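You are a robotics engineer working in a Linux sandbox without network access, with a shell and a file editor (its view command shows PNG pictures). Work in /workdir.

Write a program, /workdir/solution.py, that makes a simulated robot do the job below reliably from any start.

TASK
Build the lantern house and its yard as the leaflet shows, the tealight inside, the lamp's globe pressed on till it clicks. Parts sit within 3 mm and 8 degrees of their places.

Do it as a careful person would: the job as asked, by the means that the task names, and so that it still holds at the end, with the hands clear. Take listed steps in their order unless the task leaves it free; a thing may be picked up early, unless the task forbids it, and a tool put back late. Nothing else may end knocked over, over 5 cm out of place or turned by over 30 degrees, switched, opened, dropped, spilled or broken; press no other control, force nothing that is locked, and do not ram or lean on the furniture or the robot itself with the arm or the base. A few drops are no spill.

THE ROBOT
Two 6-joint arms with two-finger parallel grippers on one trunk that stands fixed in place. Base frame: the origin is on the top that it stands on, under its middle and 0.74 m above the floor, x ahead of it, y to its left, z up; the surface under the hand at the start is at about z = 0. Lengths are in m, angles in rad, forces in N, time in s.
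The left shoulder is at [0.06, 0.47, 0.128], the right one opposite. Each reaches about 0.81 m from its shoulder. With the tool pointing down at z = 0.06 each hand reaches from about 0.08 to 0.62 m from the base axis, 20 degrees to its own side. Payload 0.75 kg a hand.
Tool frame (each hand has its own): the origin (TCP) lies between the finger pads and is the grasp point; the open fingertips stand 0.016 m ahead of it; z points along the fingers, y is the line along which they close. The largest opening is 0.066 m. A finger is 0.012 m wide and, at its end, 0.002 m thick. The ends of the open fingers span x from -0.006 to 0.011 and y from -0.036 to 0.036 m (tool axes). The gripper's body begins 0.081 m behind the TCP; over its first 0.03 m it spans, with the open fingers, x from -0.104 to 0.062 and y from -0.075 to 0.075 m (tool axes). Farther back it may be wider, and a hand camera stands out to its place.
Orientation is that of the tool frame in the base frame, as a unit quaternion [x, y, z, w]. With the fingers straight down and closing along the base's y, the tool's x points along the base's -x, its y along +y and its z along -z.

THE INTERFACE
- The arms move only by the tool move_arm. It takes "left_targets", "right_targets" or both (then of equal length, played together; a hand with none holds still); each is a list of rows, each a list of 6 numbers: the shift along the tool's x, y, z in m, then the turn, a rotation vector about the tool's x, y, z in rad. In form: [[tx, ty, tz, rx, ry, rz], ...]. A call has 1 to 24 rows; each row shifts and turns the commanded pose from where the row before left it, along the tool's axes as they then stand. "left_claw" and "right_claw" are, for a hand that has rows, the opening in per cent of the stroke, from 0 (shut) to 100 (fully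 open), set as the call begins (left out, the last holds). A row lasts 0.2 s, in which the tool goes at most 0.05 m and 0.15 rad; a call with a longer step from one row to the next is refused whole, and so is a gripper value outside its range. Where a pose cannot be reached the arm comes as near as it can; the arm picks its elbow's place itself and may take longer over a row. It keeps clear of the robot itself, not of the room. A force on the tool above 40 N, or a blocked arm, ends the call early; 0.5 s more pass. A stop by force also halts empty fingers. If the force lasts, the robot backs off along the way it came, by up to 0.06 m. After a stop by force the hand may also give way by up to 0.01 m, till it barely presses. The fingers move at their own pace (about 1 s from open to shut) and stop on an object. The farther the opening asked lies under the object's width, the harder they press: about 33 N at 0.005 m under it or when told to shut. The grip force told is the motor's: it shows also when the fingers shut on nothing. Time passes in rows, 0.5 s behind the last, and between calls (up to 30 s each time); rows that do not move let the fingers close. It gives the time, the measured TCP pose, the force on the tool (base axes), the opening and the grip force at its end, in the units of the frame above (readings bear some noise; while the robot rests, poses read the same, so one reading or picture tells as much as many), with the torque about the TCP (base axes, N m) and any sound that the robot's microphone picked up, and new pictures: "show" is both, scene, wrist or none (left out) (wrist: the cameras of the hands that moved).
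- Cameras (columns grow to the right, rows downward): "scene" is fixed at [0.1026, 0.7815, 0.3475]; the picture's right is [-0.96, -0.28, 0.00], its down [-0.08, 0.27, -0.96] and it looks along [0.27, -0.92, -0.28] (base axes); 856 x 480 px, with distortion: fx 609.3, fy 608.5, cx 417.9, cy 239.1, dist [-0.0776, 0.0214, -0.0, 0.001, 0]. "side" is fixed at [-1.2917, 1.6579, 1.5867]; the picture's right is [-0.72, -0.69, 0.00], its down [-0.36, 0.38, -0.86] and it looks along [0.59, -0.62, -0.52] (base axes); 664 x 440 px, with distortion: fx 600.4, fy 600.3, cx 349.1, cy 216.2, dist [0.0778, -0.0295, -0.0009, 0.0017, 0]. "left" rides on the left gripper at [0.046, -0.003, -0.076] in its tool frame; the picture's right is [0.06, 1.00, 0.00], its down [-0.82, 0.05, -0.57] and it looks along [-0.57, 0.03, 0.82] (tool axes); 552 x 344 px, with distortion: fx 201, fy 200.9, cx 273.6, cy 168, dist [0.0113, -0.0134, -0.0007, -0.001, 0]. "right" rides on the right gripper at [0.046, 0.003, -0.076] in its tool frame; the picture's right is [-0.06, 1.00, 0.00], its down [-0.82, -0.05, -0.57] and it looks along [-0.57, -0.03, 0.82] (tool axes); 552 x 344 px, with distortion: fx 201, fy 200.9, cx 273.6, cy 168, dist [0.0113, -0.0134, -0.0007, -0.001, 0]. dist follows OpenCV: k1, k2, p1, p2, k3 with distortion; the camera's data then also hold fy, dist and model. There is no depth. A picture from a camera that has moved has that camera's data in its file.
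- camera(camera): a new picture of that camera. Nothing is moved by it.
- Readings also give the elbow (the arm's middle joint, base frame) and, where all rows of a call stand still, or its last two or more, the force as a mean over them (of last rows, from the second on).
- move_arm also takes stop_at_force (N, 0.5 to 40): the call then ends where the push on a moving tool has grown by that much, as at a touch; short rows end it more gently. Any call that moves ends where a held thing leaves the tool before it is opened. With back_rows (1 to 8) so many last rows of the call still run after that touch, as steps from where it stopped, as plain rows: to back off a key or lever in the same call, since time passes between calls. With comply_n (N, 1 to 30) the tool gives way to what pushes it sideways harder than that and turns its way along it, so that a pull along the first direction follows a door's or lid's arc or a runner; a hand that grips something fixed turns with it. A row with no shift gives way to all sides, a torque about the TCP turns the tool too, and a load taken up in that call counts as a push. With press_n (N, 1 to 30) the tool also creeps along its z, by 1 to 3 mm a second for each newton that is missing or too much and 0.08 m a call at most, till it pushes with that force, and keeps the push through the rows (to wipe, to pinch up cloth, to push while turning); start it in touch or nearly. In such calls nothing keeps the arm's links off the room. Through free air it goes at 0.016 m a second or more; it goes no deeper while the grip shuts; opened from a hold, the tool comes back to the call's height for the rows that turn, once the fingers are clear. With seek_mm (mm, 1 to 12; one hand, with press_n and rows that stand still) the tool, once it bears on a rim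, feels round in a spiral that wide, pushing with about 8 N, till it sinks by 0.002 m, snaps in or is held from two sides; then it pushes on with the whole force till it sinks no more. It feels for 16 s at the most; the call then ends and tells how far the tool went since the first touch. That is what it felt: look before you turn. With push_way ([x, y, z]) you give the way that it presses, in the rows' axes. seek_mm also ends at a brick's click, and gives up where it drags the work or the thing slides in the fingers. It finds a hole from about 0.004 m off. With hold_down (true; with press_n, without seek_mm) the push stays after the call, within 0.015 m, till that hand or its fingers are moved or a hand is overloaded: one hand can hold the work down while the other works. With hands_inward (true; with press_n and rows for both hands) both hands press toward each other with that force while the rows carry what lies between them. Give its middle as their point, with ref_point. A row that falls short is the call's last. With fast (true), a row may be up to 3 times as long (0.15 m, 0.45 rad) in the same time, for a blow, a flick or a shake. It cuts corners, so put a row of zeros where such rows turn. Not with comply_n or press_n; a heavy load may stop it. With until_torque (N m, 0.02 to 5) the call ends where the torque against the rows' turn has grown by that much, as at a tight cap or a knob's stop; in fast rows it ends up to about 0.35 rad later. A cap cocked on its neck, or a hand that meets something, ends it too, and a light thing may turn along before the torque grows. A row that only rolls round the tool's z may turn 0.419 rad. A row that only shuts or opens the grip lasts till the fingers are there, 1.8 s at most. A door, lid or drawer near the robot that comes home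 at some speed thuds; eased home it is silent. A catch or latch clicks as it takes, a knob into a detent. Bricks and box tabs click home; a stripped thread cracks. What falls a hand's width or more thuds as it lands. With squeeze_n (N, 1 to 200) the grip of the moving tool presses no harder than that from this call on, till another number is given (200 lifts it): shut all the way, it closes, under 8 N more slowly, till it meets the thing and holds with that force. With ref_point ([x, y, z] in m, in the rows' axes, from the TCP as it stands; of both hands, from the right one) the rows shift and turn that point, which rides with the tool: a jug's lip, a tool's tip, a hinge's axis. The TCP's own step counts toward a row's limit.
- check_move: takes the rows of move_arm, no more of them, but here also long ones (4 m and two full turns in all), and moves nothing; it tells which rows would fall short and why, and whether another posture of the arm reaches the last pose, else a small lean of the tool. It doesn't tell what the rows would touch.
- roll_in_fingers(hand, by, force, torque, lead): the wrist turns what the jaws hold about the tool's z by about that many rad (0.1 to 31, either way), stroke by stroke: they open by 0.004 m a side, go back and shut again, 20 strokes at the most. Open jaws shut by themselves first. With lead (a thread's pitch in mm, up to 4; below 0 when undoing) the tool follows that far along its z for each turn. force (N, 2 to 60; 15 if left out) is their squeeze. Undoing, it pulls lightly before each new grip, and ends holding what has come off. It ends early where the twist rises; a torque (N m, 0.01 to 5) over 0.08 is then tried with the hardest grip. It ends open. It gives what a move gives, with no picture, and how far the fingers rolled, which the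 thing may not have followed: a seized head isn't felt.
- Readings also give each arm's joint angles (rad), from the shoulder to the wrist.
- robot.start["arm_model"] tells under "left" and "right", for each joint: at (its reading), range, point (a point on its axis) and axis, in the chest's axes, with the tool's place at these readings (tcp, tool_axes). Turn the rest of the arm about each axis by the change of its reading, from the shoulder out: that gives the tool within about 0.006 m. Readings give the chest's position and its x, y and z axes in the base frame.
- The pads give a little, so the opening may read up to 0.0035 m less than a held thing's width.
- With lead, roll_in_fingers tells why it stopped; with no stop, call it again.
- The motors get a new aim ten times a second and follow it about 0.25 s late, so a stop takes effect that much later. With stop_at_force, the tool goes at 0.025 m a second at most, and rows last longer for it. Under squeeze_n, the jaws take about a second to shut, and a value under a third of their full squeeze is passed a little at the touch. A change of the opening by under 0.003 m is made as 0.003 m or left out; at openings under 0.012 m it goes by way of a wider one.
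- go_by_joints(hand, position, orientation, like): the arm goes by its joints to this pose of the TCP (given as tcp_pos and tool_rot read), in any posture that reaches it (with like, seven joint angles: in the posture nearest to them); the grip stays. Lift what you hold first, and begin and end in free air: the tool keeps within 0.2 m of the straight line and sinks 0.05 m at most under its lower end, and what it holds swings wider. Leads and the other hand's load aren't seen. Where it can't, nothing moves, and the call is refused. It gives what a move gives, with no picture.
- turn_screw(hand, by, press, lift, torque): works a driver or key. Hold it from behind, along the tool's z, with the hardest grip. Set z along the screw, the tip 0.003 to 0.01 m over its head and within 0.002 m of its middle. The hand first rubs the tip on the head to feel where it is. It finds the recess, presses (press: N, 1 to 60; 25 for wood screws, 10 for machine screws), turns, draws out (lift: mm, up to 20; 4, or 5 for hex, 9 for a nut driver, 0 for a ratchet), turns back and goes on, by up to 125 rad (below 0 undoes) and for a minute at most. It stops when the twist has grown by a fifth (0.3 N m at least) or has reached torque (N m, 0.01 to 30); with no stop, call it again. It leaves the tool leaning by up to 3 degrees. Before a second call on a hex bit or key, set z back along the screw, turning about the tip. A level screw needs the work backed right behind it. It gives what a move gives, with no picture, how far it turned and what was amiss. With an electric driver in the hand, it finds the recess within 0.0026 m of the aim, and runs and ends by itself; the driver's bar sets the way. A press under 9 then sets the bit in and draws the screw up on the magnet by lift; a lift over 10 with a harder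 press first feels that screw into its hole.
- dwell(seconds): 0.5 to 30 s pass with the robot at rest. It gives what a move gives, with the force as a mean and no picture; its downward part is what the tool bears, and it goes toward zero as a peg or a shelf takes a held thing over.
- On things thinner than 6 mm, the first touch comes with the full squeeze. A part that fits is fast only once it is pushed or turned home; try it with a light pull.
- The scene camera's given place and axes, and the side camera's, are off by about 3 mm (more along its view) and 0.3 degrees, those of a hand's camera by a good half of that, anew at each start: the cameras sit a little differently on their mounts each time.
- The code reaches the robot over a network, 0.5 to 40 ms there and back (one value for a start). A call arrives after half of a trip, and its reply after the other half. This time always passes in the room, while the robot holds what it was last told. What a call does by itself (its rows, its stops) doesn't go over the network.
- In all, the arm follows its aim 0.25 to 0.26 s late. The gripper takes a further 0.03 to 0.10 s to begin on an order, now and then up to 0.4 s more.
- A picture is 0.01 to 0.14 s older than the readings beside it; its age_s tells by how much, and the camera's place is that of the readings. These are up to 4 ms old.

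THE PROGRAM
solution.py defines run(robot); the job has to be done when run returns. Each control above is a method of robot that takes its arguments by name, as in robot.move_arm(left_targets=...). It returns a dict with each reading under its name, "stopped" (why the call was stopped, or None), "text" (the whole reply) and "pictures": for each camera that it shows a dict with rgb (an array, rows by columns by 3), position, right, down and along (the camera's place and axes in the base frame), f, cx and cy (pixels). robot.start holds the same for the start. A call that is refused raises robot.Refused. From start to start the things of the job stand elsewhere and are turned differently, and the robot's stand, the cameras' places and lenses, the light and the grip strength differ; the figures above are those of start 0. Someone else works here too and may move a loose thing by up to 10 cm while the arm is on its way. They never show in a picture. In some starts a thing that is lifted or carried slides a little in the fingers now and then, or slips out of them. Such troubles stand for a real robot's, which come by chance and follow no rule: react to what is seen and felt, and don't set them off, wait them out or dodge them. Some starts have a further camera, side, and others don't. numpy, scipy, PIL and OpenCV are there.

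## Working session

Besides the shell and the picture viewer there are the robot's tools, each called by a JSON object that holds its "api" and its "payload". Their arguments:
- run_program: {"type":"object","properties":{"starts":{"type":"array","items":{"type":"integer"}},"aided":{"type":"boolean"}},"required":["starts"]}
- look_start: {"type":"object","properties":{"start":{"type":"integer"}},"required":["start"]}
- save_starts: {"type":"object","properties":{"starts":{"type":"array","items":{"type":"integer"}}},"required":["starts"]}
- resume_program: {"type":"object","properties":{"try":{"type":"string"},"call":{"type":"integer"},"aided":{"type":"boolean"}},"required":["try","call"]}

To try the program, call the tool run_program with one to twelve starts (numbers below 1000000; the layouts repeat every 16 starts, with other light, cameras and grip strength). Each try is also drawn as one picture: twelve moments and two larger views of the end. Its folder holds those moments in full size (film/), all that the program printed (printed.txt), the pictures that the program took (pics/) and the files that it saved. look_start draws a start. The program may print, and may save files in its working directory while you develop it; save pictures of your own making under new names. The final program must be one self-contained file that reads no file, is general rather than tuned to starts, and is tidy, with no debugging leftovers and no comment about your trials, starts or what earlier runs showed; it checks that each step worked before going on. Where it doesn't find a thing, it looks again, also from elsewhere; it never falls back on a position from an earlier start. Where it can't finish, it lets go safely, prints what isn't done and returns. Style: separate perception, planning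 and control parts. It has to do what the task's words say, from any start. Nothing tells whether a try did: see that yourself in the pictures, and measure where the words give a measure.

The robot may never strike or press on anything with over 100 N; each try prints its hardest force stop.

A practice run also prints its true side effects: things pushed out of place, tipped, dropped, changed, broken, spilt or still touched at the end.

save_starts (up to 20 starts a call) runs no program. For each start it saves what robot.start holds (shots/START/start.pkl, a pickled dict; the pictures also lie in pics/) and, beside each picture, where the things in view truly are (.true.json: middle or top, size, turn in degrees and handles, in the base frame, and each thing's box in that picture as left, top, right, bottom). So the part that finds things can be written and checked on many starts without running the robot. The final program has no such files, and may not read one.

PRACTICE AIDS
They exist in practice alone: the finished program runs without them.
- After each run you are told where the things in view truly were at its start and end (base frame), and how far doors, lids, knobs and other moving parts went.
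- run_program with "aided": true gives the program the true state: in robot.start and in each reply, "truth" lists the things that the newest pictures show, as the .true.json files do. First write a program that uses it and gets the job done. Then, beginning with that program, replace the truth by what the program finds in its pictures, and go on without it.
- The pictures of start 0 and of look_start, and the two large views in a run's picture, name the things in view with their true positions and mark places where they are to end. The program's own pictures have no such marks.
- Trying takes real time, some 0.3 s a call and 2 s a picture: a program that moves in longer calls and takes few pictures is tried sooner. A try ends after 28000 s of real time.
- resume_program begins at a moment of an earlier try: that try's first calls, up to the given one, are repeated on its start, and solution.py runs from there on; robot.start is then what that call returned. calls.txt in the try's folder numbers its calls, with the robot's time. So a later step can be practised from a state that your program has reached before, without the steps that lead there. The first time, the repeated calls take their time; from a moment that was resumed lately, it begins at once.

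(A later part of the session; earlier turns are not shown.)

{"api": "run_program", "payload": {"starts": [0], "aided": true}}

```text
start 0: the program ran to its end; ended at 18 s after 14 calls; force stops 0; side effects: none; picture: runs/002_start0/film.png
truly, at the start (base frame, m): battery tealight middle [0.277, -0.23, 0.027], turned -68.0 degrees; door wall middle [0.264, 0.286, 0.041], turned -90.0 degrees; two window wall middle [0.332, 0.286, 0.041], turned -90.0 degrees; short wall middle [0.4, 0.286, 0.041], turned -90.0 degrees; short wall middle [0.468, 0.286, 0.041], turned -90.0 degrees; picket fence middle [0.264, 0.176, 0.031], turned -90.0 degrees; picket fence middle [0.332, 0.176, 0.031], turned -90.0 degrees; picket fence middle [0.4, 0.176, 0.031], turned -90.0 degrees; tabbed fir half middle [0.334, -0.249, 0.052], turned -90.0 degrees; pointed fir half middle [0.334, -0.354, 0.049], turned -90.0 degrees; tabbed fir half middle [0.402, -0.249, 0.052], turned -90.0 degrees; pointed fir half middle [0.402, -0.354, 0.049], turned -90.0 degrees; tabbed fir half middle [0.47, -0.249, 0.052], turned -90.0 degrees; pointed fir half middle [0.47, -0.354, 0.049], turned -90.0 degrees; lamp post middle [0.254, -0.294, 0.052], turned -90.0 degrees; snowy roof middle [0.129, -0.15, 0.033], turned 173.0 degrees
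truly, at the end (base frame, m): battery tealight middle [0.277, -0.23, 0.027], turned -68.0 degrees; door wall middle [0.264, 0.286, 0.041], turned -90.0 degrees; two window wall middle [0.332, 0.286, 0.041], turned -90.0 degrees; short wall middle [0.4, 0.286, 0.041], turned -90.0 degrees; short wall middle [0.468, 0.286, 0.041], turned -90.0 degrees; picket fence middle [0.264, 0.176, 0.031], turned -90.0 degrees; picket fence middle [0.332, 0.176, 0.031], turned -90.0 degrees; picket fence middle [0.4, 0.176, 0.031], turned -90.0 degrees; tabbed fir half middle [0.334, -0.249, 0.052], turned -90.0 degrees; pointed fir half middle [0.334, -0.354, 0.049], turned -90.0 degrees; tabbed fir half middle [0.402, -0.249, 0.052], turned -90.0 degrees; pointed fir half middle [0.402, -0.354, 0.049], turned -90.0 degrees; tabbed fir half middle [0.47, -0.249, 0.052], turned -90.0 degrees; pointed fir half middle [0.47, -0.354, 0.049], turned -90.0 degrees; lamp post middle [0.254, -0.294, 0.052], turned -90.0 degrees; snowy roof middle [0.129, -0.15, 0.033], turned 173.0 degrees
 'tilt': 0, 'foot_top_z': [0.009, 0.073]}, {'name': 'two window wall', 'centre': [0.332, 0.286, 0.041], 'size': [0.073, 0.005, 0.064], 'yaw': -90.0, 'tilt': 0, 'foot_top_z': [0.009, 0.073]}, {'name': 'short wall', 'centre': [0.4, 0.286, 0.041], 'size': [0.057, 0.005, 0.064], 'yaw': -90.0, 'tilt': 0, 'foot_top_z': [0.009, 0.073]}, {'name': 'short wall', 'centre': [0.468, 0.286, 0.041], 'size': [0.057, 0.005, 0.064], 'yaw': -90.0, 'tilt': 0, 'foot_top_z': [0.009, 0.073]}, {'name': 'picket fence', 'centre': [0.264, 0.176, 0.031], 'size': [0.048, 0.004, 0.042], 'yaw': -90.0, 'tilt': 0, 'foot_top_z': [0.01, 0.052]}, {'name': 'picket fence', 'centre': [0.332, 0.176, 0.031], 'size': [0.048, 0.004, 0.042], 'yaw':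 -90.0, 'tilt': 0, 'foot_top_z': [0.01, 0.052]}, {'name': 'picket fence', 'centre': [0.4, 0.176, 0.031], 'size': [0.048, 0.004, 0.042], 'yaw': -90.0, 'tilt': 0, 'foot_top_z': [0.01, 0.052]}, {'name': 'tabbed fir half', 'centre': [0.334, -0.249, 0.052], 'size': [0.052, 0.004, 0.085], 'yaw': -90.0, 'tilt': 0, 'foot_top_z': [0.009, 0.094]}, {'name': 'pointed fir half', 'centre': [0.334, -0.354, 0.049], 'size': [0.052, 0.004, 0.08], 'yaw': -90.0, 'tilt': 0, 'foot_top_z': [0.009, 0.089]}, {'name': 'tabbed fir half', 'centre': [0.402, -0.249, 0.052], 'size': [0.052, 0.004, 0.085], 'yaw': -90.0, 'tilt': 0, 'foot_top_z': [0.009, 0.094]}, {'name': 'pointed fir half', 'centre': [0.402, -0.354, 0.049], 'size': [0.052, 0.004, 0.08], 'yaw': -90.0, 'tilt': 0, 'foot_top_z': [0.009, 0.089]}, {'name': 'tabbed fir half', 'centre': [0.47, -0.249, 0.052], 'size': [0.052, 0.004, 0.085], 'yaw': -90.0, 'tilt': 0, 'foot_top_z': [0.009, 0.094]}, {'name': 'pointed fir half', 'centre': [0.47, -0.354, 0.049], 'size': [0.052, 0.004, 0.08], 'yaw': -90.0, 'tilt': 0, 'foot_top_z': [0.009, 0.089]}, {'name': 'lamp post', 'centre': [0.254, -0.294, 0.052], 'size': [0.015, 0.015, 0.083], 'yaw': -90.0, 'tilt': 0, 'foot_top_z': [0.01, 0.093]}, {'name': 'snowy roof', 'centre': [0.129, -0.15, 0.033], 'size': [0.108, 0.094, 0.066], 'yaw': 173.0, 'tilt': 0, 'foot_top_z': [0.0, 0.066]}]
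14.297545433044434
left [0.35 0.   0.2 ] err [-126.3  174.2   61.3] [ 0.57 13.44 -0.23] None [5.4, -9.3, 3.9] 13.2
left [0.4  0.   0.14] err [-145.9  179.1   58.9] [-0.03 12.71 -0.11] None [-9.3, 6.4, -3.5] 14.7
left [0.36 0.   0.12] err [-146.7  176.9   61.5] [ 0.57 14.36  0.  ] None [6.9, -8.4, 2.4] 16.4
left [0.2 0.  0.2] err [-121.8  176.7   92.3] [ 1.12 13.35  0.39] None [2.0, -0.6, -4.8] 17.9
24.29452085494995
```

```bash
cd /workdir; ls -R runs/002_start0; cut -c1-260 runs/002_start0/printed.txt; cat runs/002_start0/calls.txt | cut -c1-250
```

```text
runs/002_start0:
calls.txt
film
film.png
pics
printed.txt
solution.py

runs/002_start0/film:
00_0s.png
01_6s.png
02_6s.png
03_12s.png
04_12s.png
05_15s.png
06_15s.png
07_16s.png
08_16s.png
09_18s.png
10_18s.png
11_18s.png

runs/002_start0/pics:
000_left.json
000_left.png
000_right.json
000_right.png
000_scene.json
000_scene.png
000_side.json
000_side.png
002_left.json
002_left.png
003_left.json
003_left.png
004_left.json
004_left.png
005_left.json
005_left.png
007_left.json
007_left.png
008_left.json
008_left.png
009_left.json
009_left.png
010_left.json
010_left.png
011_left.json
011_left.png
014_left.json
014_left.png
014_scene.json
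014_scene.png
015_left.json
015_left.png
015_scene.json
015_scene.png
016_left.json
016_left.png
016_scene.json
016_scene.png
/workdir/runs/002_start0 ['.link', 'solution.py', 'printed.txt', 'pics'] True ['Refused', 'start']
[{'name': 'battery tealight', 'centre': [0.277, -0.23, 0.027], 'size': [0.038, 0.038, 0.035], 'yaw': -68.0, 'tilt': 0, 'foot_top_z': [0.009, 0.044]}, {'name': 'door wall', 'centre': [0.264, 0.286, 0.041], 'size': [0.073, 0.005, 0.064], 'yaw': -90.0, 'tilt': 0,
right [ 0.25 -0.3   0.25] err [ 2.1  2.4 -2. ] [-0.34  0.34  0.  ] None [6.2, 5.0, 5.4] 1.2
left [0.58 0.1  0.23] err [-129.6  -12.5   14.4] [-0.22 13.64 -0.05] None [-4.6, 4.6, -1.7] 2.3
left [0.58 0.   0.23] err [-129.2   87.3   14.2] [-0.22 13.64 -0.05] None [-3.0, 4.0, -1.0] 3.0
left [ 0.58 -0.09  0.23] err [-128.9  177.    14.6] [-0.36 13.64  0.04] None [-2.7, 3.1, 0.1] 3.7
left [0.535 0.1   0.18 ] err [-138.4  175.6   15.3] [ 0.56 14.79  0.12] None [8.8, -5.8, 3.3] 5.7
left [0.535 0.    0.18 ] err [-141.   181.5   25.1] [-0.45 13.64 -0.1 ] None [-7.5, 6.8, -4.2] 6.8
left [ 0.535 -0.09   0.18 ] err [-140.6  181.3   25.9] [-0.31 13.64 -0.19] None [-8.5, 11.1, -5.9] 7.9
left [0.49 0.1  0.14] err [-146.9  175.5   31.8] [ 0.34 14.45  0.07] None [6.9, -5.9, 2.8] 9.4
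left [0.49 0.   0.14] err [-149.2  181.3   38.1] [-0.45 13.52 -0.1 ] None [-5.6, 7.4, -3.6] 10.6
left [ 0.49 -0.09  0.14] err [-149.3  180.7   37.8] [-0.31 13.52 -0.19] None [-5.7, 11.0, -4.4] 11.7
t: 11.7
left_tcp_pos: [0.3407, 0.0907, 0.1778]
left_tool_rot: [0.001, 0.995, -0.003, 0.1]
left_wrist_force: [-5.7, 11.0, -4.4]
left_ft_torque: [-0.26, -0.08, -0.07]
left_grip_width: 0.0661
left_grasp_force: 0.1
left_joint angles: [1.004, 0.314, 0.0, 1.328, -0.168, 1.389, 1.023]
left_elbow: [0.14, 0.3441, 0.395]
right_tcp_pos: [0.25, -0.299, 0.2471]
right_tool_rot: [-0.001, 1.0, -0.004, -0.003]
right_wrist_force: [4.4, 3.7, 1.9]
right_ft_torque: [-0.03, 0.12, 0.03]
right_grip_width: 0.0661
right_grasp_force: 0.0
right_joint angles: [0.733, -0.335, 0.0, 1.852, 0.0, 1.634, 0.731]
right_elbow: [0.029, -0.498, 0.431]
left joints allow a turn about the tool's z of: [4.014, -1.92]
chest position: [0.0002, -0.0001, 0.1278]
chest axes: [[1.0, 0.0, 0.0], [0.0, 1.0, 0.0], [0.0, 0.0, 1.0]]
[{'name': 'battery tealight', 'centre': [0.277, -0.23, 0.027], 'size': [0.038, 0.038, 0.035], 'yaw': -68.0, 'tilt': 0, 'foot_top_z': [0.009, 0.044]}, {'name': 'door wall', 'centre': [0.264, 0.286, 0.041], 'size': [0.073, 0.005, 0.064], 'yaw': -90.0, 'tilt': 0,
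14.297545433044434
left [0.35 0.   0.2 ] err [-126.3  174.2   61.3] [ 0.57 13.44 -0.23] None [5.4, -9.3, 3.9] 13.2
left [0.4  0.   0.14] err [-145.9  179.1   58.9] [-0.03 12.71 -0.11] None [-9.3, 6.4, -3.5] 14.7
left [0.36 0.   0.12] err [-146.7  176.9   61.5] [ 0.57 14.36  0.  ] None [6.9, -8.4, 2.4] 16.4
left [0.2 0.  0.2] err [-121.8  176.7   92.3] [ 1.12 13.35  0.39] None [2.0, -0.6, -4.8] 17.9
24.29452085494995
1 1.2 s move_arm
2 2.3 s move_arm
3 3.0 s move_arm
4 3.7 s move_arm
5 5.7 s move_arm
6 6.8 s move_arm
7 7.9 s move_arm
8 9.4 s move_arm
9 10.6 s move_arm
10 11.7 s move_arm
11 13.2 s move_arm
12 14.7 s move_arm
13 16.4 s move_arm
14 17.9 s move_arm
```

View /workdir/runs/002_start0/film.png

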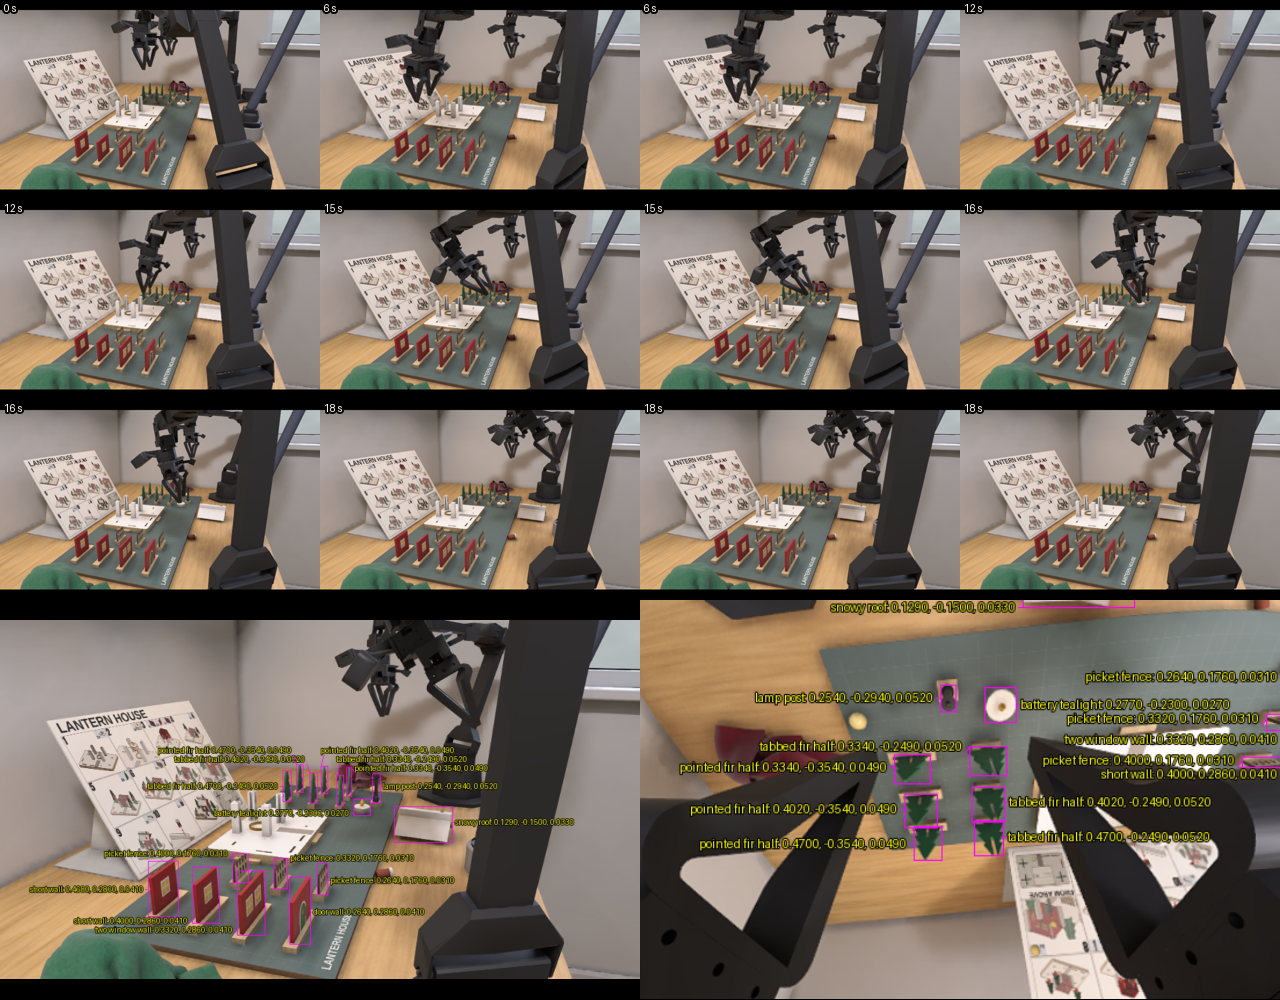

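```bash
cd /workdir; mkdir -p dev; cat > dev/kin.py <<'EOF'
import numpy as np
from scipy.spatial.transform import Rotation as Rot
DOWN = np.diag([-1., 1., -1.])
def Rz(a): return Rot.from_euler('z', a, degrees=True).as_matrix()
def Ry(a): return Rot.from_euler('y', a, degrees=True).as_matrix()
def Rx(a): return Rot.from_euler('x', a, degrees=True).as_matrix()
def tool(yaw=0., pitch=0., roll=0.):
    return Rz(yaw) @ Ry(-pitch) @ DOWN @ Rz(roll)
SH={'left':np.array([0.06,0.47,0.128]),'right':np.array([0.06,-0.47,0.128])}
def reach(side,p,R): return np.linalg.norm(np.array(p)-0.1997*R[:,2]-SH[side])
class Arm:
    def __init__(s, robot, side):
        s.robot, s.side = robot, side
        s.r = robot.start
        s.p = np.array(s.r[side+'_tcp_pos']); s.R = Rot.from_quat(s.r[side+'_tool_rot']).as_matrix()
    def go(s, p, R, show=None, still=0, step=0.04, claw=None, quiet=False, **kw):
        p = np.array(p, float)
        if reach(s.side,p,R)>0.598: print('OUT OF REACH',p,reach(s.side,p,R)); return s.r
        rv = Rot.from_matrix(s.R.T @ R).as_rotvec()
        n = max(1, int(np.ceil(max(np.linalg.norm(p - s.p)/step, np.linalg.norm(rv)/0.13))))
        rows = []; Rc = s.R
        for i in range(n):
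            rows.append(list(Rc.T @ (p - s.p)/n) + list(rv/n))
            Rc = Rc @ Rot.from_rotvec(rv/n).as_matrix()
        rows += [[0]*6]*still
        while rows:
            a = {s.side+'_targets': [[float(x) for x in r] for r in rows[:24]]}
            rows=rows[24:]
            if show and not rows: a['show'] = show
            if claw is not None: a[s.side+'_claw']=claw
            s.r = s.robot.move_arm(**a, **kw)
        s.p, s.R = p, R
        m = np.array(s.r[s.side+'_tcp_pos']); Rm = Rot.from_quat(s.r[s.side+'_tool_rot']).as_matrix()
        if not quiet: print(s.side, p.round(4), 'err', np.round((m-p)*1000,1), np.round(np.degrees(Rot.from_matrix(Rm @ R.T).as_rotvec()),2), s.r['stopped'], s.r[s.side+'_wrist_force'], s.r['t'])
        extra=[l for l in s.r['text'].split('\n') if not l.startswith(('t:','left_','right_','chest','left joints','right joints'))]
        if extra: print('   ',extra)
        return s.r
EOF
cat > solution.py <<'EOF'
import sys; sys.path.insert(0,'/workdir/dev')
from kin import *
import pickle
def run(robot):
    L, R = Arm(robot,'left'), Arm(robot,'right')
    R.go([0.25,-0.35,0.25], tool())
    L.go([0.35,0.1,0.24], tool(-25,45))
    for z,x in ((0.21,0.64),(0.16,0.59),(0.115,0.545)):
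        for y in (0.10,0.02,-0.06):
            r = L.go([x-0.05,y,z+0.03], tool(-25,48), show='wrist', still=1)
    L.go([0.35,0.1,0.24], tool(-25,45))
    L.go([0.3,0.3,0.24], tool())
    R.go([0.35,-0.15,0.24], tool(25,45))
    for z,x in ((0.21,0.64),(0.16,0.59),(0.125,0.555)):
        for y in (-0.14,-0.06):
            r = R.go([x-0.05,y,z+0.03], tool(20,48), show='wrist', still=1)
EOF
```

```text
(no output)
```

{"api": "run_program", "payload": {"starts": [0]}}

```text
start 0: the program ran to its end; ended at 26 s after 17 calls; force stops 0; side effects: none; picture: runs/003_start0/film.png
truly, at the start (base frame, m): battery tealight middle [0.277, -0.23, 0.027], turned -68.0 degrees; door wall middle [0.264, 0.286, 0.041], turned -90.0 degrees; two window wall middle [0.332, 0.286, 0.041], turned -90.0 degrees; short wall middle [0.4, 0.286, 0.041], turned -90.0 degrees; short wall middle [0.468, 0.286, 0.041], turned -90.0 degrees; picket fence middle [0.264, 0.176, 0.031], turned -90.0 degrees; picket fence middle [0.332, 0.176, 0.031], turned -90.0 degrees; picket fence middle [0.4, 0.176, 0.031], turned -90.0 degrees; tabbed fir half middle [0.334, -0.249, 0.052], turned -90.0 degrees; pointed fir half middle [0.334, -0.354, 0.049], turned -90.0 degrees; tabbed fir half middle [0.402, -0.249, 0.052], turned -90.0 degrees; pointed fir half middle [0.402, -0.354, 0.049], turned -90.0 degrees; tabbed fir half middle [0.47, -0.249, 0.052], turned -90.0 degrees; pointed fir half middle [0.47, -0.354, 0.049], turned -90.0 degrees; lamp post middle [0.254, -0.294, 0.052], turned -90.0 degrees; snowy roof middle [0.129, -0.15, 0.033], turned 173.0 degrees
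truly, at the end (base frame, m): battery tealight middle [0.277, -0.23, 0.027], turned -68.0 degrees; door wall middle [0.264, 0.286, 0.041], turned -90.0 degrees; two window wall middle [0.332, 0.286, 0.041], turned -90.0 degrees; short wall middle [0.4, 0.286, 0.041], turned -90.0 degrees; short wall middle [0.468, 0.286, 0.041], turned -90.0 degrees; picket fence middle [0.264, 0.176, 0.031], turned -90.0 degrees; picket fence middle [0.332, 0.176, 0.031], turned -90.0 degrees; picket fence middle [0.4, 0.176, 0.031], turned -90.0 degrees; tabbed fir half middle [0.334, -0.249, 0.052], turned -90.0 degrees; pointed fir half middle [0.334, -0.354, 0.049], turned -90.0 degrees; tabbed fir half middle [0.402, -0.249, 0.052], turned -90.0 degrees; pointed fir half middle [0.402, -0.354, 0.049], turned -90.0 degrees; tabbed fir half middle [0.47, -0.249, 0.052], turned -90.0 degrees; pointed fir half middle [0.47, -0.354, 0.049], turned -90.0 degrees; lamp post middle [0.254, -0.294, 0.052], turned -90.0 degrees; snowy roof middle [0.129, -0.15, 0.033], turned 173.0 degrees
right [ 0.25 -0.35  0.25] err [ 3.1  3.2 -1.1] [0.11 0.11 0.23] None [5.6, 5.2, 3.7] 1.4
left [0.35 0.1  0.24] err [ 1.3 -1.1 -7.4] [0.9  0.81 0.66] None [5.7, -10.1, 2.2] 3.3
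left [0.59 0.1  0.24] err [-2.8  0.5  3.4] [-0.35  0.25  0.06] None [-13.0, 9.6, -5.8] 5.2
OUT OF REACH [0.59 0.02 0.24] 0.6055884453415684
OUT OF REACH [ 0.59 -0.06  0.24] 0.6596228543244329
left [0.54 0.1  0.19] err [  2.2  -0.3 -17.4] [1.02 1.62 0.27] None [11.9, -10.3, 0.6] 6.5
left [0.54 0.02 0.19] err [-0.7  2.5  5.2] [-0.47 -0.04 -0.12] None [-9.6, 13.3, -3.8] 7.6
OUT OF REACH [ 0.54 -0.06  0.19] 0.6131801733947225
left [0.495 0.1   0.145] err [ -0.7  -1.2 -13.7] [ 0.83  1.09 -0.16] None [8.1, -11.0, -1.7] 8.9
left [0.495 0.02  0.145] err [-0.7  2.6  5.4] [-0.27 -0.34 -0.13] None [-7.4, 11.3, -1.9] 10.1
left [ 0.495 -0.06   0.145] err [0.9 1.2 5.8] [-0.5  -0.24  0.15] None [-10.4, 16.6, -2.3] 11.2
left [0.35 0.1  0.24] err [ 2.7 -4.2 -5.5] [0.4  0.13 0.27] None [4.9, -9.5, 1.4] 12.9
left [0.3  0.3  0.24] err [ 2.  -2.3 -1.8] [-0.11  0.   -0.11] None [7.7, -5.0, 2.1] 14.8
right [ 0.35 -0.15  0.24] err [-2.1 -5.3 -1.1] [-0.33  0.52 -0.33] None [-4.6, -7.7, -3.8] 16.8
right [ 0.59 -0.14  0.24] err [-1.8 -0.6  0.3] [-0.09  0.06  0.01] None [-13.6, -9.4, -6.8] 18.9
right [ 0.59 -0.06  0.24] err [-0.2 -3.1  0.7] [-0.26  0.14  0.07] None [-15.9, -16.1, -7.1] 20.2
right [ 0.54 -0.14  0.19] err [  0.9   2.3 -16.6] [-1.26  1.37  0.1 ] None [11.4, 10.6, -0.3] 21.5
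right [ 0.54 -0.06  0.19] err [-0.8 -2.8 -0.1] [-0.2   0.04 -0.04] None [-10.5, -12.5, -4.3] 22.9
right [ 0.505 -0.14   0.155] err [  0.5   1.3 -15.6] [-1.37  1.09 -0.09] None [9.3, 10.1, -0.9] 24.2
right [ 0.505 -0.06   0.155] err [ 0.1 -2.8  1.8] [-0.35 -0.25  0.12] None [-9.2, -12.0, -1.9] 25.5
```

```bash
cd /workdir; ls runs/003_start0/pics/*.png; python3 -c "
import cv2, numpy as np, glob
fs=[f for f in sorted(glob.glob('runs/003_start0/pics/*.png')) if '000_' not in f]
ims=[cv2.rotate(cv2.imread(f),cv2.ROTATE_180) for f in fs]
cv2.imwrite('v/a.png',np.vstack([np.hstack(ims[i:i+3]) for i in range(0,12,3)]))
"
```

```text
runs/003_start0/pics/000_left.png
runs/003_start0/pics/000_right.png
runs/003_start0/pics/000_scene.png
runs/003_start0/pics/000_side.png
runs/003_start0/pics/003_left.png
runs/003_start0/pics/005_left.png
runs/003_start0/pics/006_left.png
runs/003_start0/pics/007_left.png
runs/003_start0/pics/008_left.png
runs/003_start0/pics/009_left.png
runs/003_start0/pics/015_right.png
runs/003_start0/pics/016_right.png
runs/003_start0/pics/017_right.png
runs/003_start0/pics/018_right.png
runs/003_start0/pics/020_right.png
runs/003_start0/pics/021_right.png
```

View /workdir/v/a.png

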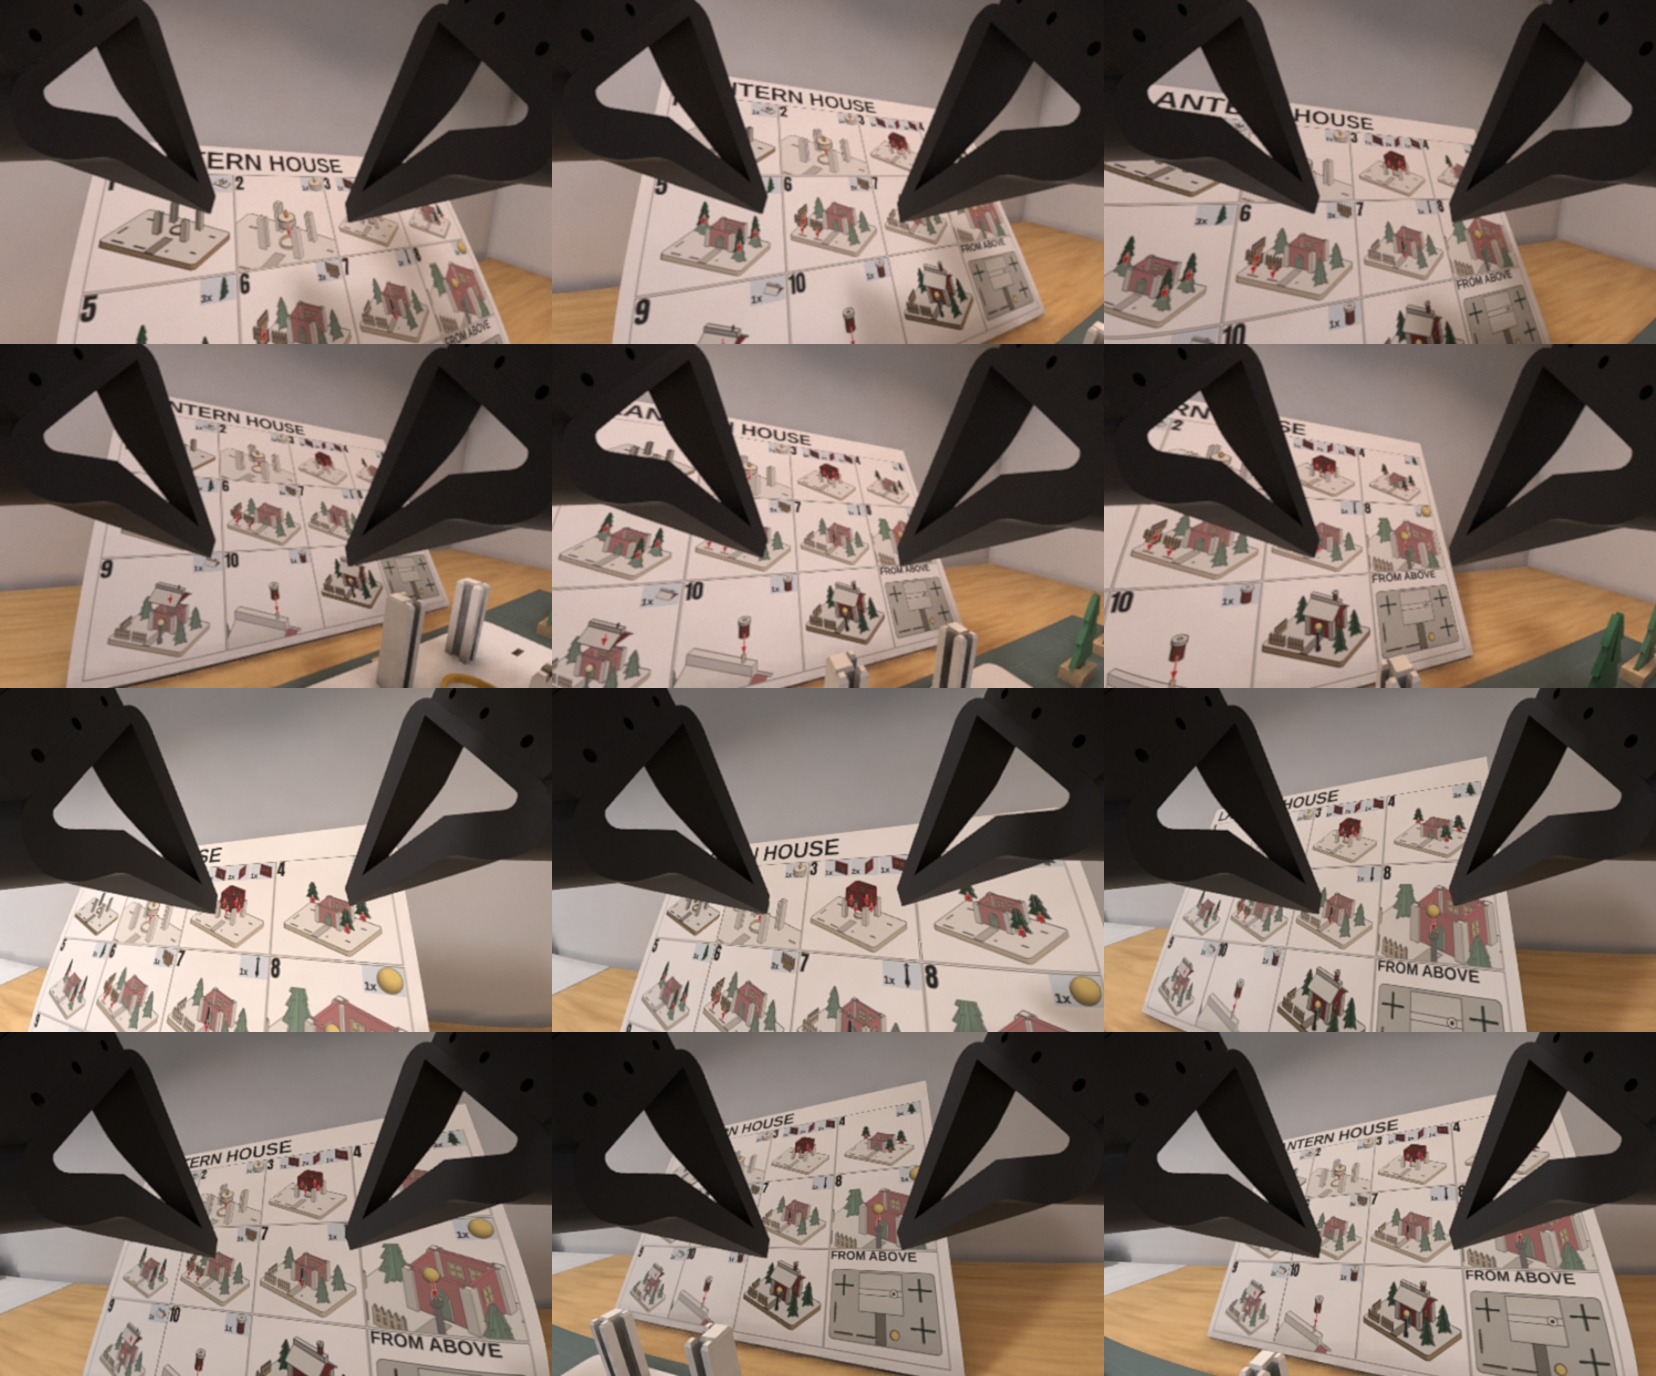

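```bash
cd /workdir; python3 -c "
import cv2, numpy as np, glob
def c(n,x0,y0,w=200,h=150,s=4):
    im=cv2.rotate(cv2.imread('runs/003_start0/pics/'+n+'.png'),cv2.ROTATE_180)
    return cv2.resize(im[y0:y0+h,x0:x0+w],None,fx=s,fy=s,interpolation=cv2.INTER_LANCZOS4)
cv2.imwrite('v/a.png',np.vstack([np.hstack([c('021_right',240,194),c('021_right',340,194)]),np.hstack([c('016_right',250,150),c('018_right',340,175)])]))
"
```

```text
(no output)
```

View /workdir/v/a.png

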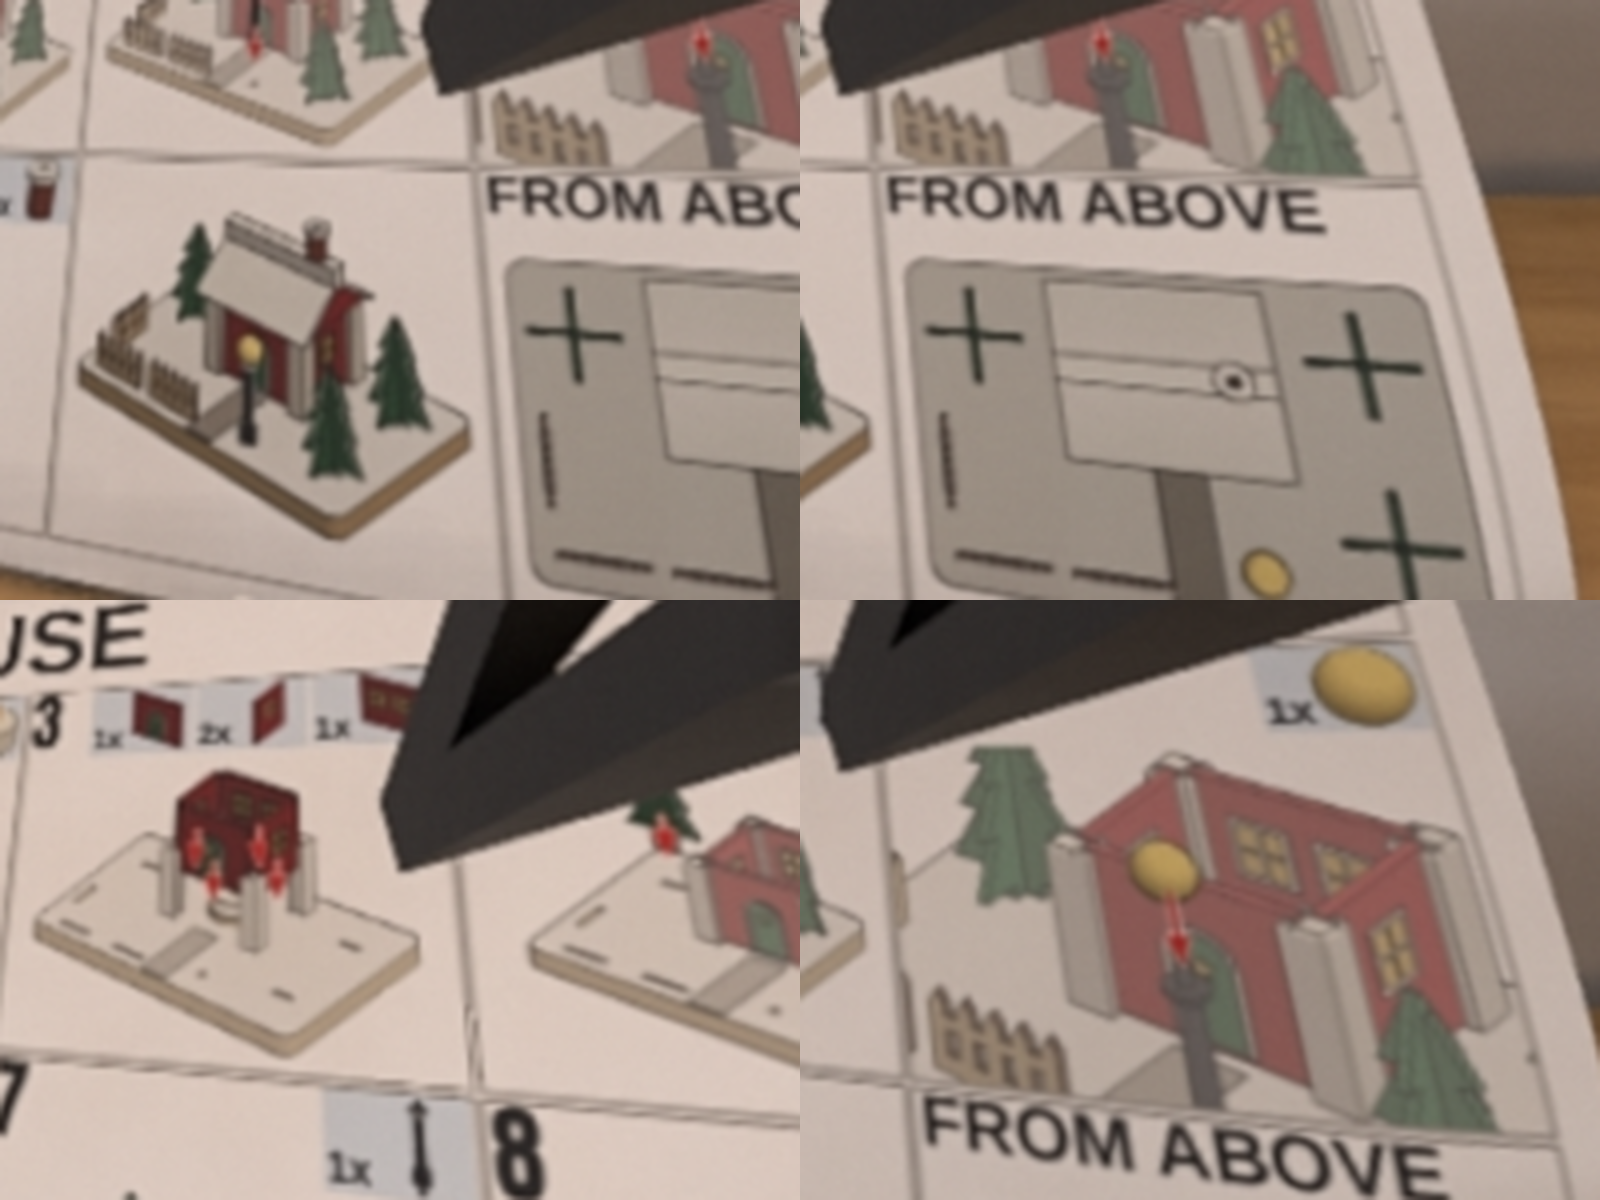

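```bash
cd /workdir; cat >> dev/kin.py <<'EOF'

def save(name, r, side):
    import pickle
    d={k:v for k,v in r.items() if k!='text'}
    d['side']=side
    pickle.dump(d,open(name+'.pkl','wb'))
def view(target, R, dist, up=22.):
    """TCP so that target shows `up` degrees above the picture's middle"""
    a=np.radians(35-up)
    d=R@np.array([-np.sin(a),0,np.cos(a)])
    return np.array(target)-dist*d-R@np.array([0.046,0,-0.076])
EOF
cat > solution.py <<'EOF'
import sys; sys.path.insert(0,'/workdir/dev')
from kin import *
import pickle
def run(robot):
    L, R = Arm(robot,'left'), Arm(robot,'right')
    n=[0]
    def look(A,target,yaw,pitch,dist,roll=0,up=22,zmin=0.105):
        T=tool(yaw,pitch,roll)
        p=view(target,T,dist,up)
        while p[2]<zmin:
            dist+=0.005; p=view(target,T,dist,up)
        if reach(A.side,p,T)>0.598: print('skip',target,yaw,pitch); return
        r=A.go(p,T,show='wrist',still=2,quiet=True)
        print(n[0],A.side,target,yaw,pitch,round(dist,3),p.round(3),r['stopped'])
        save('v%03d'%n[0],r,A.side); n[0]+=1
    R.go([0.25,-0.38,0.25], tool())
    B=[0.41,-0.02,0.03]
    for yaw in (0,-30,-60,-90):
        for pitch in (5,20,35):
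            look(L,B,yaw,pitch,0.17,zmin=0.125)
    for yaw,pitch in ((-45,0),(-45,25),(0,25),(-90,25)):
        look(L,[0.35,0.04,0.02],yaw,pitch,0.12,zmin=0.115)
    for yaw,pitch in ((-90,10),(-45,10),(0,10),(0,40),(30,30)):
        look(L,[0.33,0.176,0.03],yaw,pitch,0.12,zmin=0.11)
    for yaw,pitch in ((30,30),(0,40),(0,10),(-45,10),(-90,10)):
        look(L,[0.3,0.286,0.04],yaw,pitch,0.12,zmin=0.11)
    for yaw,pitch in ((-90,10),(-60,30),(-60,-10),(-120,20)):
        look(L,[0.19,0.06,0.01],yaw,pitch,0.1,zmin=0.06)
    L.go([0.3,0.35,0.25], tool())
    for yaw in (0,30,60,90):
        for pitch in (5,20,35):
            look(R,B,yaw,pitch,0.17,zmin=0.135)
    for yaw,pitch in ((45,0),(45,25),(0,25),(90,25)):
        look(R,[0.36,-0.08,0.02],yaw,pitch,0.12,zmin=0.13)
    for yaw,pitch in ((90,10),(45,10),(0,10),(0,45),(-30,30)):
        look(R,[0.334,-0.249,0.05],yaw,pitch,0.12,zmin=0.13)
    for yaw,pitch in ((-30,30),(0,45),(0,10),(45,10),(90,10)):
        look(R,[0.334,-0.354,0.05],yaw,pitch,0.12,zmin=0.13)
    for yaw,pitch in ((90,30),(45,45),(0,40),(45,0)):
        look(R,[0.254,-0.32,0.04],yaw,pitch,0.12,zmin=0.13)
    for yaw,pitch in ((45,0),(90,0),(90,35),(135,30)):
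        look(R,[0.129,-0.15,0.04],yaw,pitch,0.14,zmin=0.13)
EOF
```

```text
(no output)
```

{"api": "run_program", "payload": {"starts": [0]}}

```text
start 0: the program ran to its end; ended at 127 s after 62 calls; force stops 0; side effects: none; picture: runs/004_start0/film.png
truly, at the start (base frame, m): battery tealight middle [0.277, -0.23, 0.027], turned -68.0 degrees; door wall middle [0.264, 0.286, 0.041], turned -90.0 degrees; two window wall middle [0.332, 0.286, 0.041], turned -90.0 degrees; short wall middle [0.4, 0.286, 0.041], turned -90.0 degrees; short wall middle [0.468, 0.286, 0.041], turned -90.0 degrees; picket fence middle [0.264, 0.176, 0.031], turned -90.0 degrees; picket fence middle [0.332, 0.176, 0.031], turned -90.0 degrees; picket fence middle [0.4, 0.176, 0.031], turned -90.0 degrees; tabbed fir half middle [0.334, -0.249, 0.052], turned -90.0 degrees; pointed fir half middle [0.334, -0.354, 0.049], turned -90.0 degrees; tabbed fir half middle [0.402, -0.249, 0.052], turned -90.0 degrees; pointed fir half middle [0.402, -0.354, 0.049], turned -90.0 degrees; tabbed fir half middle [0.47, -0.249, 0.052], turned -90.0 degrees; pointed fir half middle [0.47, -0.354, 0.049], turned -90.0 degrees; lamp post middle [0.254, -0.294, 0.052], turned -90.0 degrees; snowy roof middle [0.129, -0.15, 0.033], turned 173.0 degrees
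truly, at the end (base frame, m): battery tealight middle [0.277, -0.23, 0.027], turned -68.0 degrees; door wall middle [0.264, 0.286, 0.041], turned -90.0 degrees; two window wall middle [0.332, 0.286, 0.041], turned -90.0 degrees; short wall middle [0.4, 0.286, 0.041], turned -90.0 degrees; short wall middle [0.468, 0.286, 0.041], turned -90.0 degrees; picket fence middle [0.264, 0.176, 0.031], turned -90.0 degrees; picket fence middle [0.332, 0.176, 0.031], turned -90.0 degrees; picket fence middle [0.4, 0.176, 0.031], turned -90.0 degrees; tabbed fir half middle [0.334, -0.249, 0.052], turned -90.0 degrees; pointed fir half middle [0.334, -0.354, 0.049], turned -90.0 degrees; tabbed fir half middle [0.402, -0.249, 0.052], turned -90.0 degrees; pointed fir half middle [0.402, -0.354, 0.049], turned -90.0 degrees; tabbed fir half middle [0.47, -0.249, 0.052], turned -90.0 degrees; pointed fir half middle [0.47, -0.354, 0.049], turned -90.0 degrees; lamp post middle [0.254, -0.294, 0.052], turned -90.0 degrees; snowy roof middle [0.129, -0.15, 0.033], turned 173.0 degrees
52  0.138] None
34 right [0.41, -0.02, 0.03] 60 35 0.215 [ 0.371 -0.088  0.138] None
35 right [0.41, -0.02, 0.03] 90 5 0.19 [ 0.41  -0.026  0.139] None
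36 right [0.41, -0.02, 0.03] 90 20 0.195 [ 0.41  -0.057  0.138] None
37 right [0.41, -0.02, 0.03] 90 35 0.215 [ 0.41  -0.099  0.138] None
38 right [0.36, -0.08, 0.02] 45 0 0.195 [ 0.362 -0.078  0.134] None
39 right [0.36, -0.08, 0.02] 45 25 0.205 [ 0.323 -0.117  0.132] None
40 right [0.36, -0.08, 0.02] 0 25 0.205 [ 0.308 -0.08   0.132] None
41 right [0.36, -0.08, 0.02] 90 25 0.205 [ 0.36  -0.132  0.132] None
42 right [0.334, -0.249, 0.05] 90 10 0.16 [ 0.334 -0.253  0.13 ] None
43 right [0.334, -0.249, 0.05] 45 10 0.16 [ 0.331 -0.252  0.13 ] None
44 right [0.334, -0.249, 0.05] 0 10 0.16 [ 0.33  -0.249  0.13 ] None
45 right [0.334, -0.249, 0.05] 0 45 0.195 [ 0.255 -0.249  0.132] None
46 right [0.334, -0.249, 0.05] -30 30 0.17 [ 0.301 -0.23   0.132] None
47 right [0.334, -0.354, 0.05] -30 30 0.17 [ 0.301 -0.335  0.132] None
48 right [0.334, -0.354, 0.05] 0 45 0.195 [ 0.255 -0.354  0.132] None
49 right [0.334, -0.354, 0.05] 0 10 0.16 [ 0.33  -0.354  0.13 ] None
50 right [0.334, -0.354, 0.05] 45 10 0.16 [ 0.331 -0.357  0.13 ] None
51 right [0.334, -0.354, 0.05] 90 10 0.16 [ 0.334 -0.358  0.13 ] None
52 right [0.254, -0.32, 0.04] 90 30 0.185 [ 0.254 -0.368  0.132] None
53 right [0.254, -0.32, 0.04] 45 45 0.21 [ 0.189 -0.385  0.13 ] None
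    ["right hand out of reach, approached as far as the arm can: row 2 (row 2: the arm can't take that pose from this posture; short by 0.008 m and 0.087 rad)"]
54 right [0.254, -0.32, 0.04] 0 40 0.2 [ 0.178 -0.32   0.132] None
    ['the right upper arm leant on something, up to 10 N']
55 right [0.254, -0.32, 0.04] 45 0 0.175 [ 0.259 -0.315  0.135] None
56 right [0.129, -0.15, 0.04] 45 0 0.175 [ 0.134 -0.145  0.135] None
57 right [0.129, -0.15, 0.04] 90 0 0.175 [ 0.129 -0.143  0.135] None
    ['the right upper arm leant on something, up to 127 N', 'hardest press of base, trunk or arm so far: 126 N', 'stops so far: 1', 'stopped in row 5 (right hand): the arm was blocked (upper arm on something outside); the commanded pose is now the measured one']
58 right [0.129, -0.15, 0.04] 90 35 0.19 [ 0.129 -0.21   0.131] stopped in row 5 (right hand): the arm was blocked (upper arm on something outside); the commanded pose is now the measured one
    ['hardest press of base, trunk or arm so far: 126 N', 'stops so far: 1']
59 right [0.129, -0.15, 0.04] 135 30 0.185 [ 0.163 -0.184  0.132] None
```

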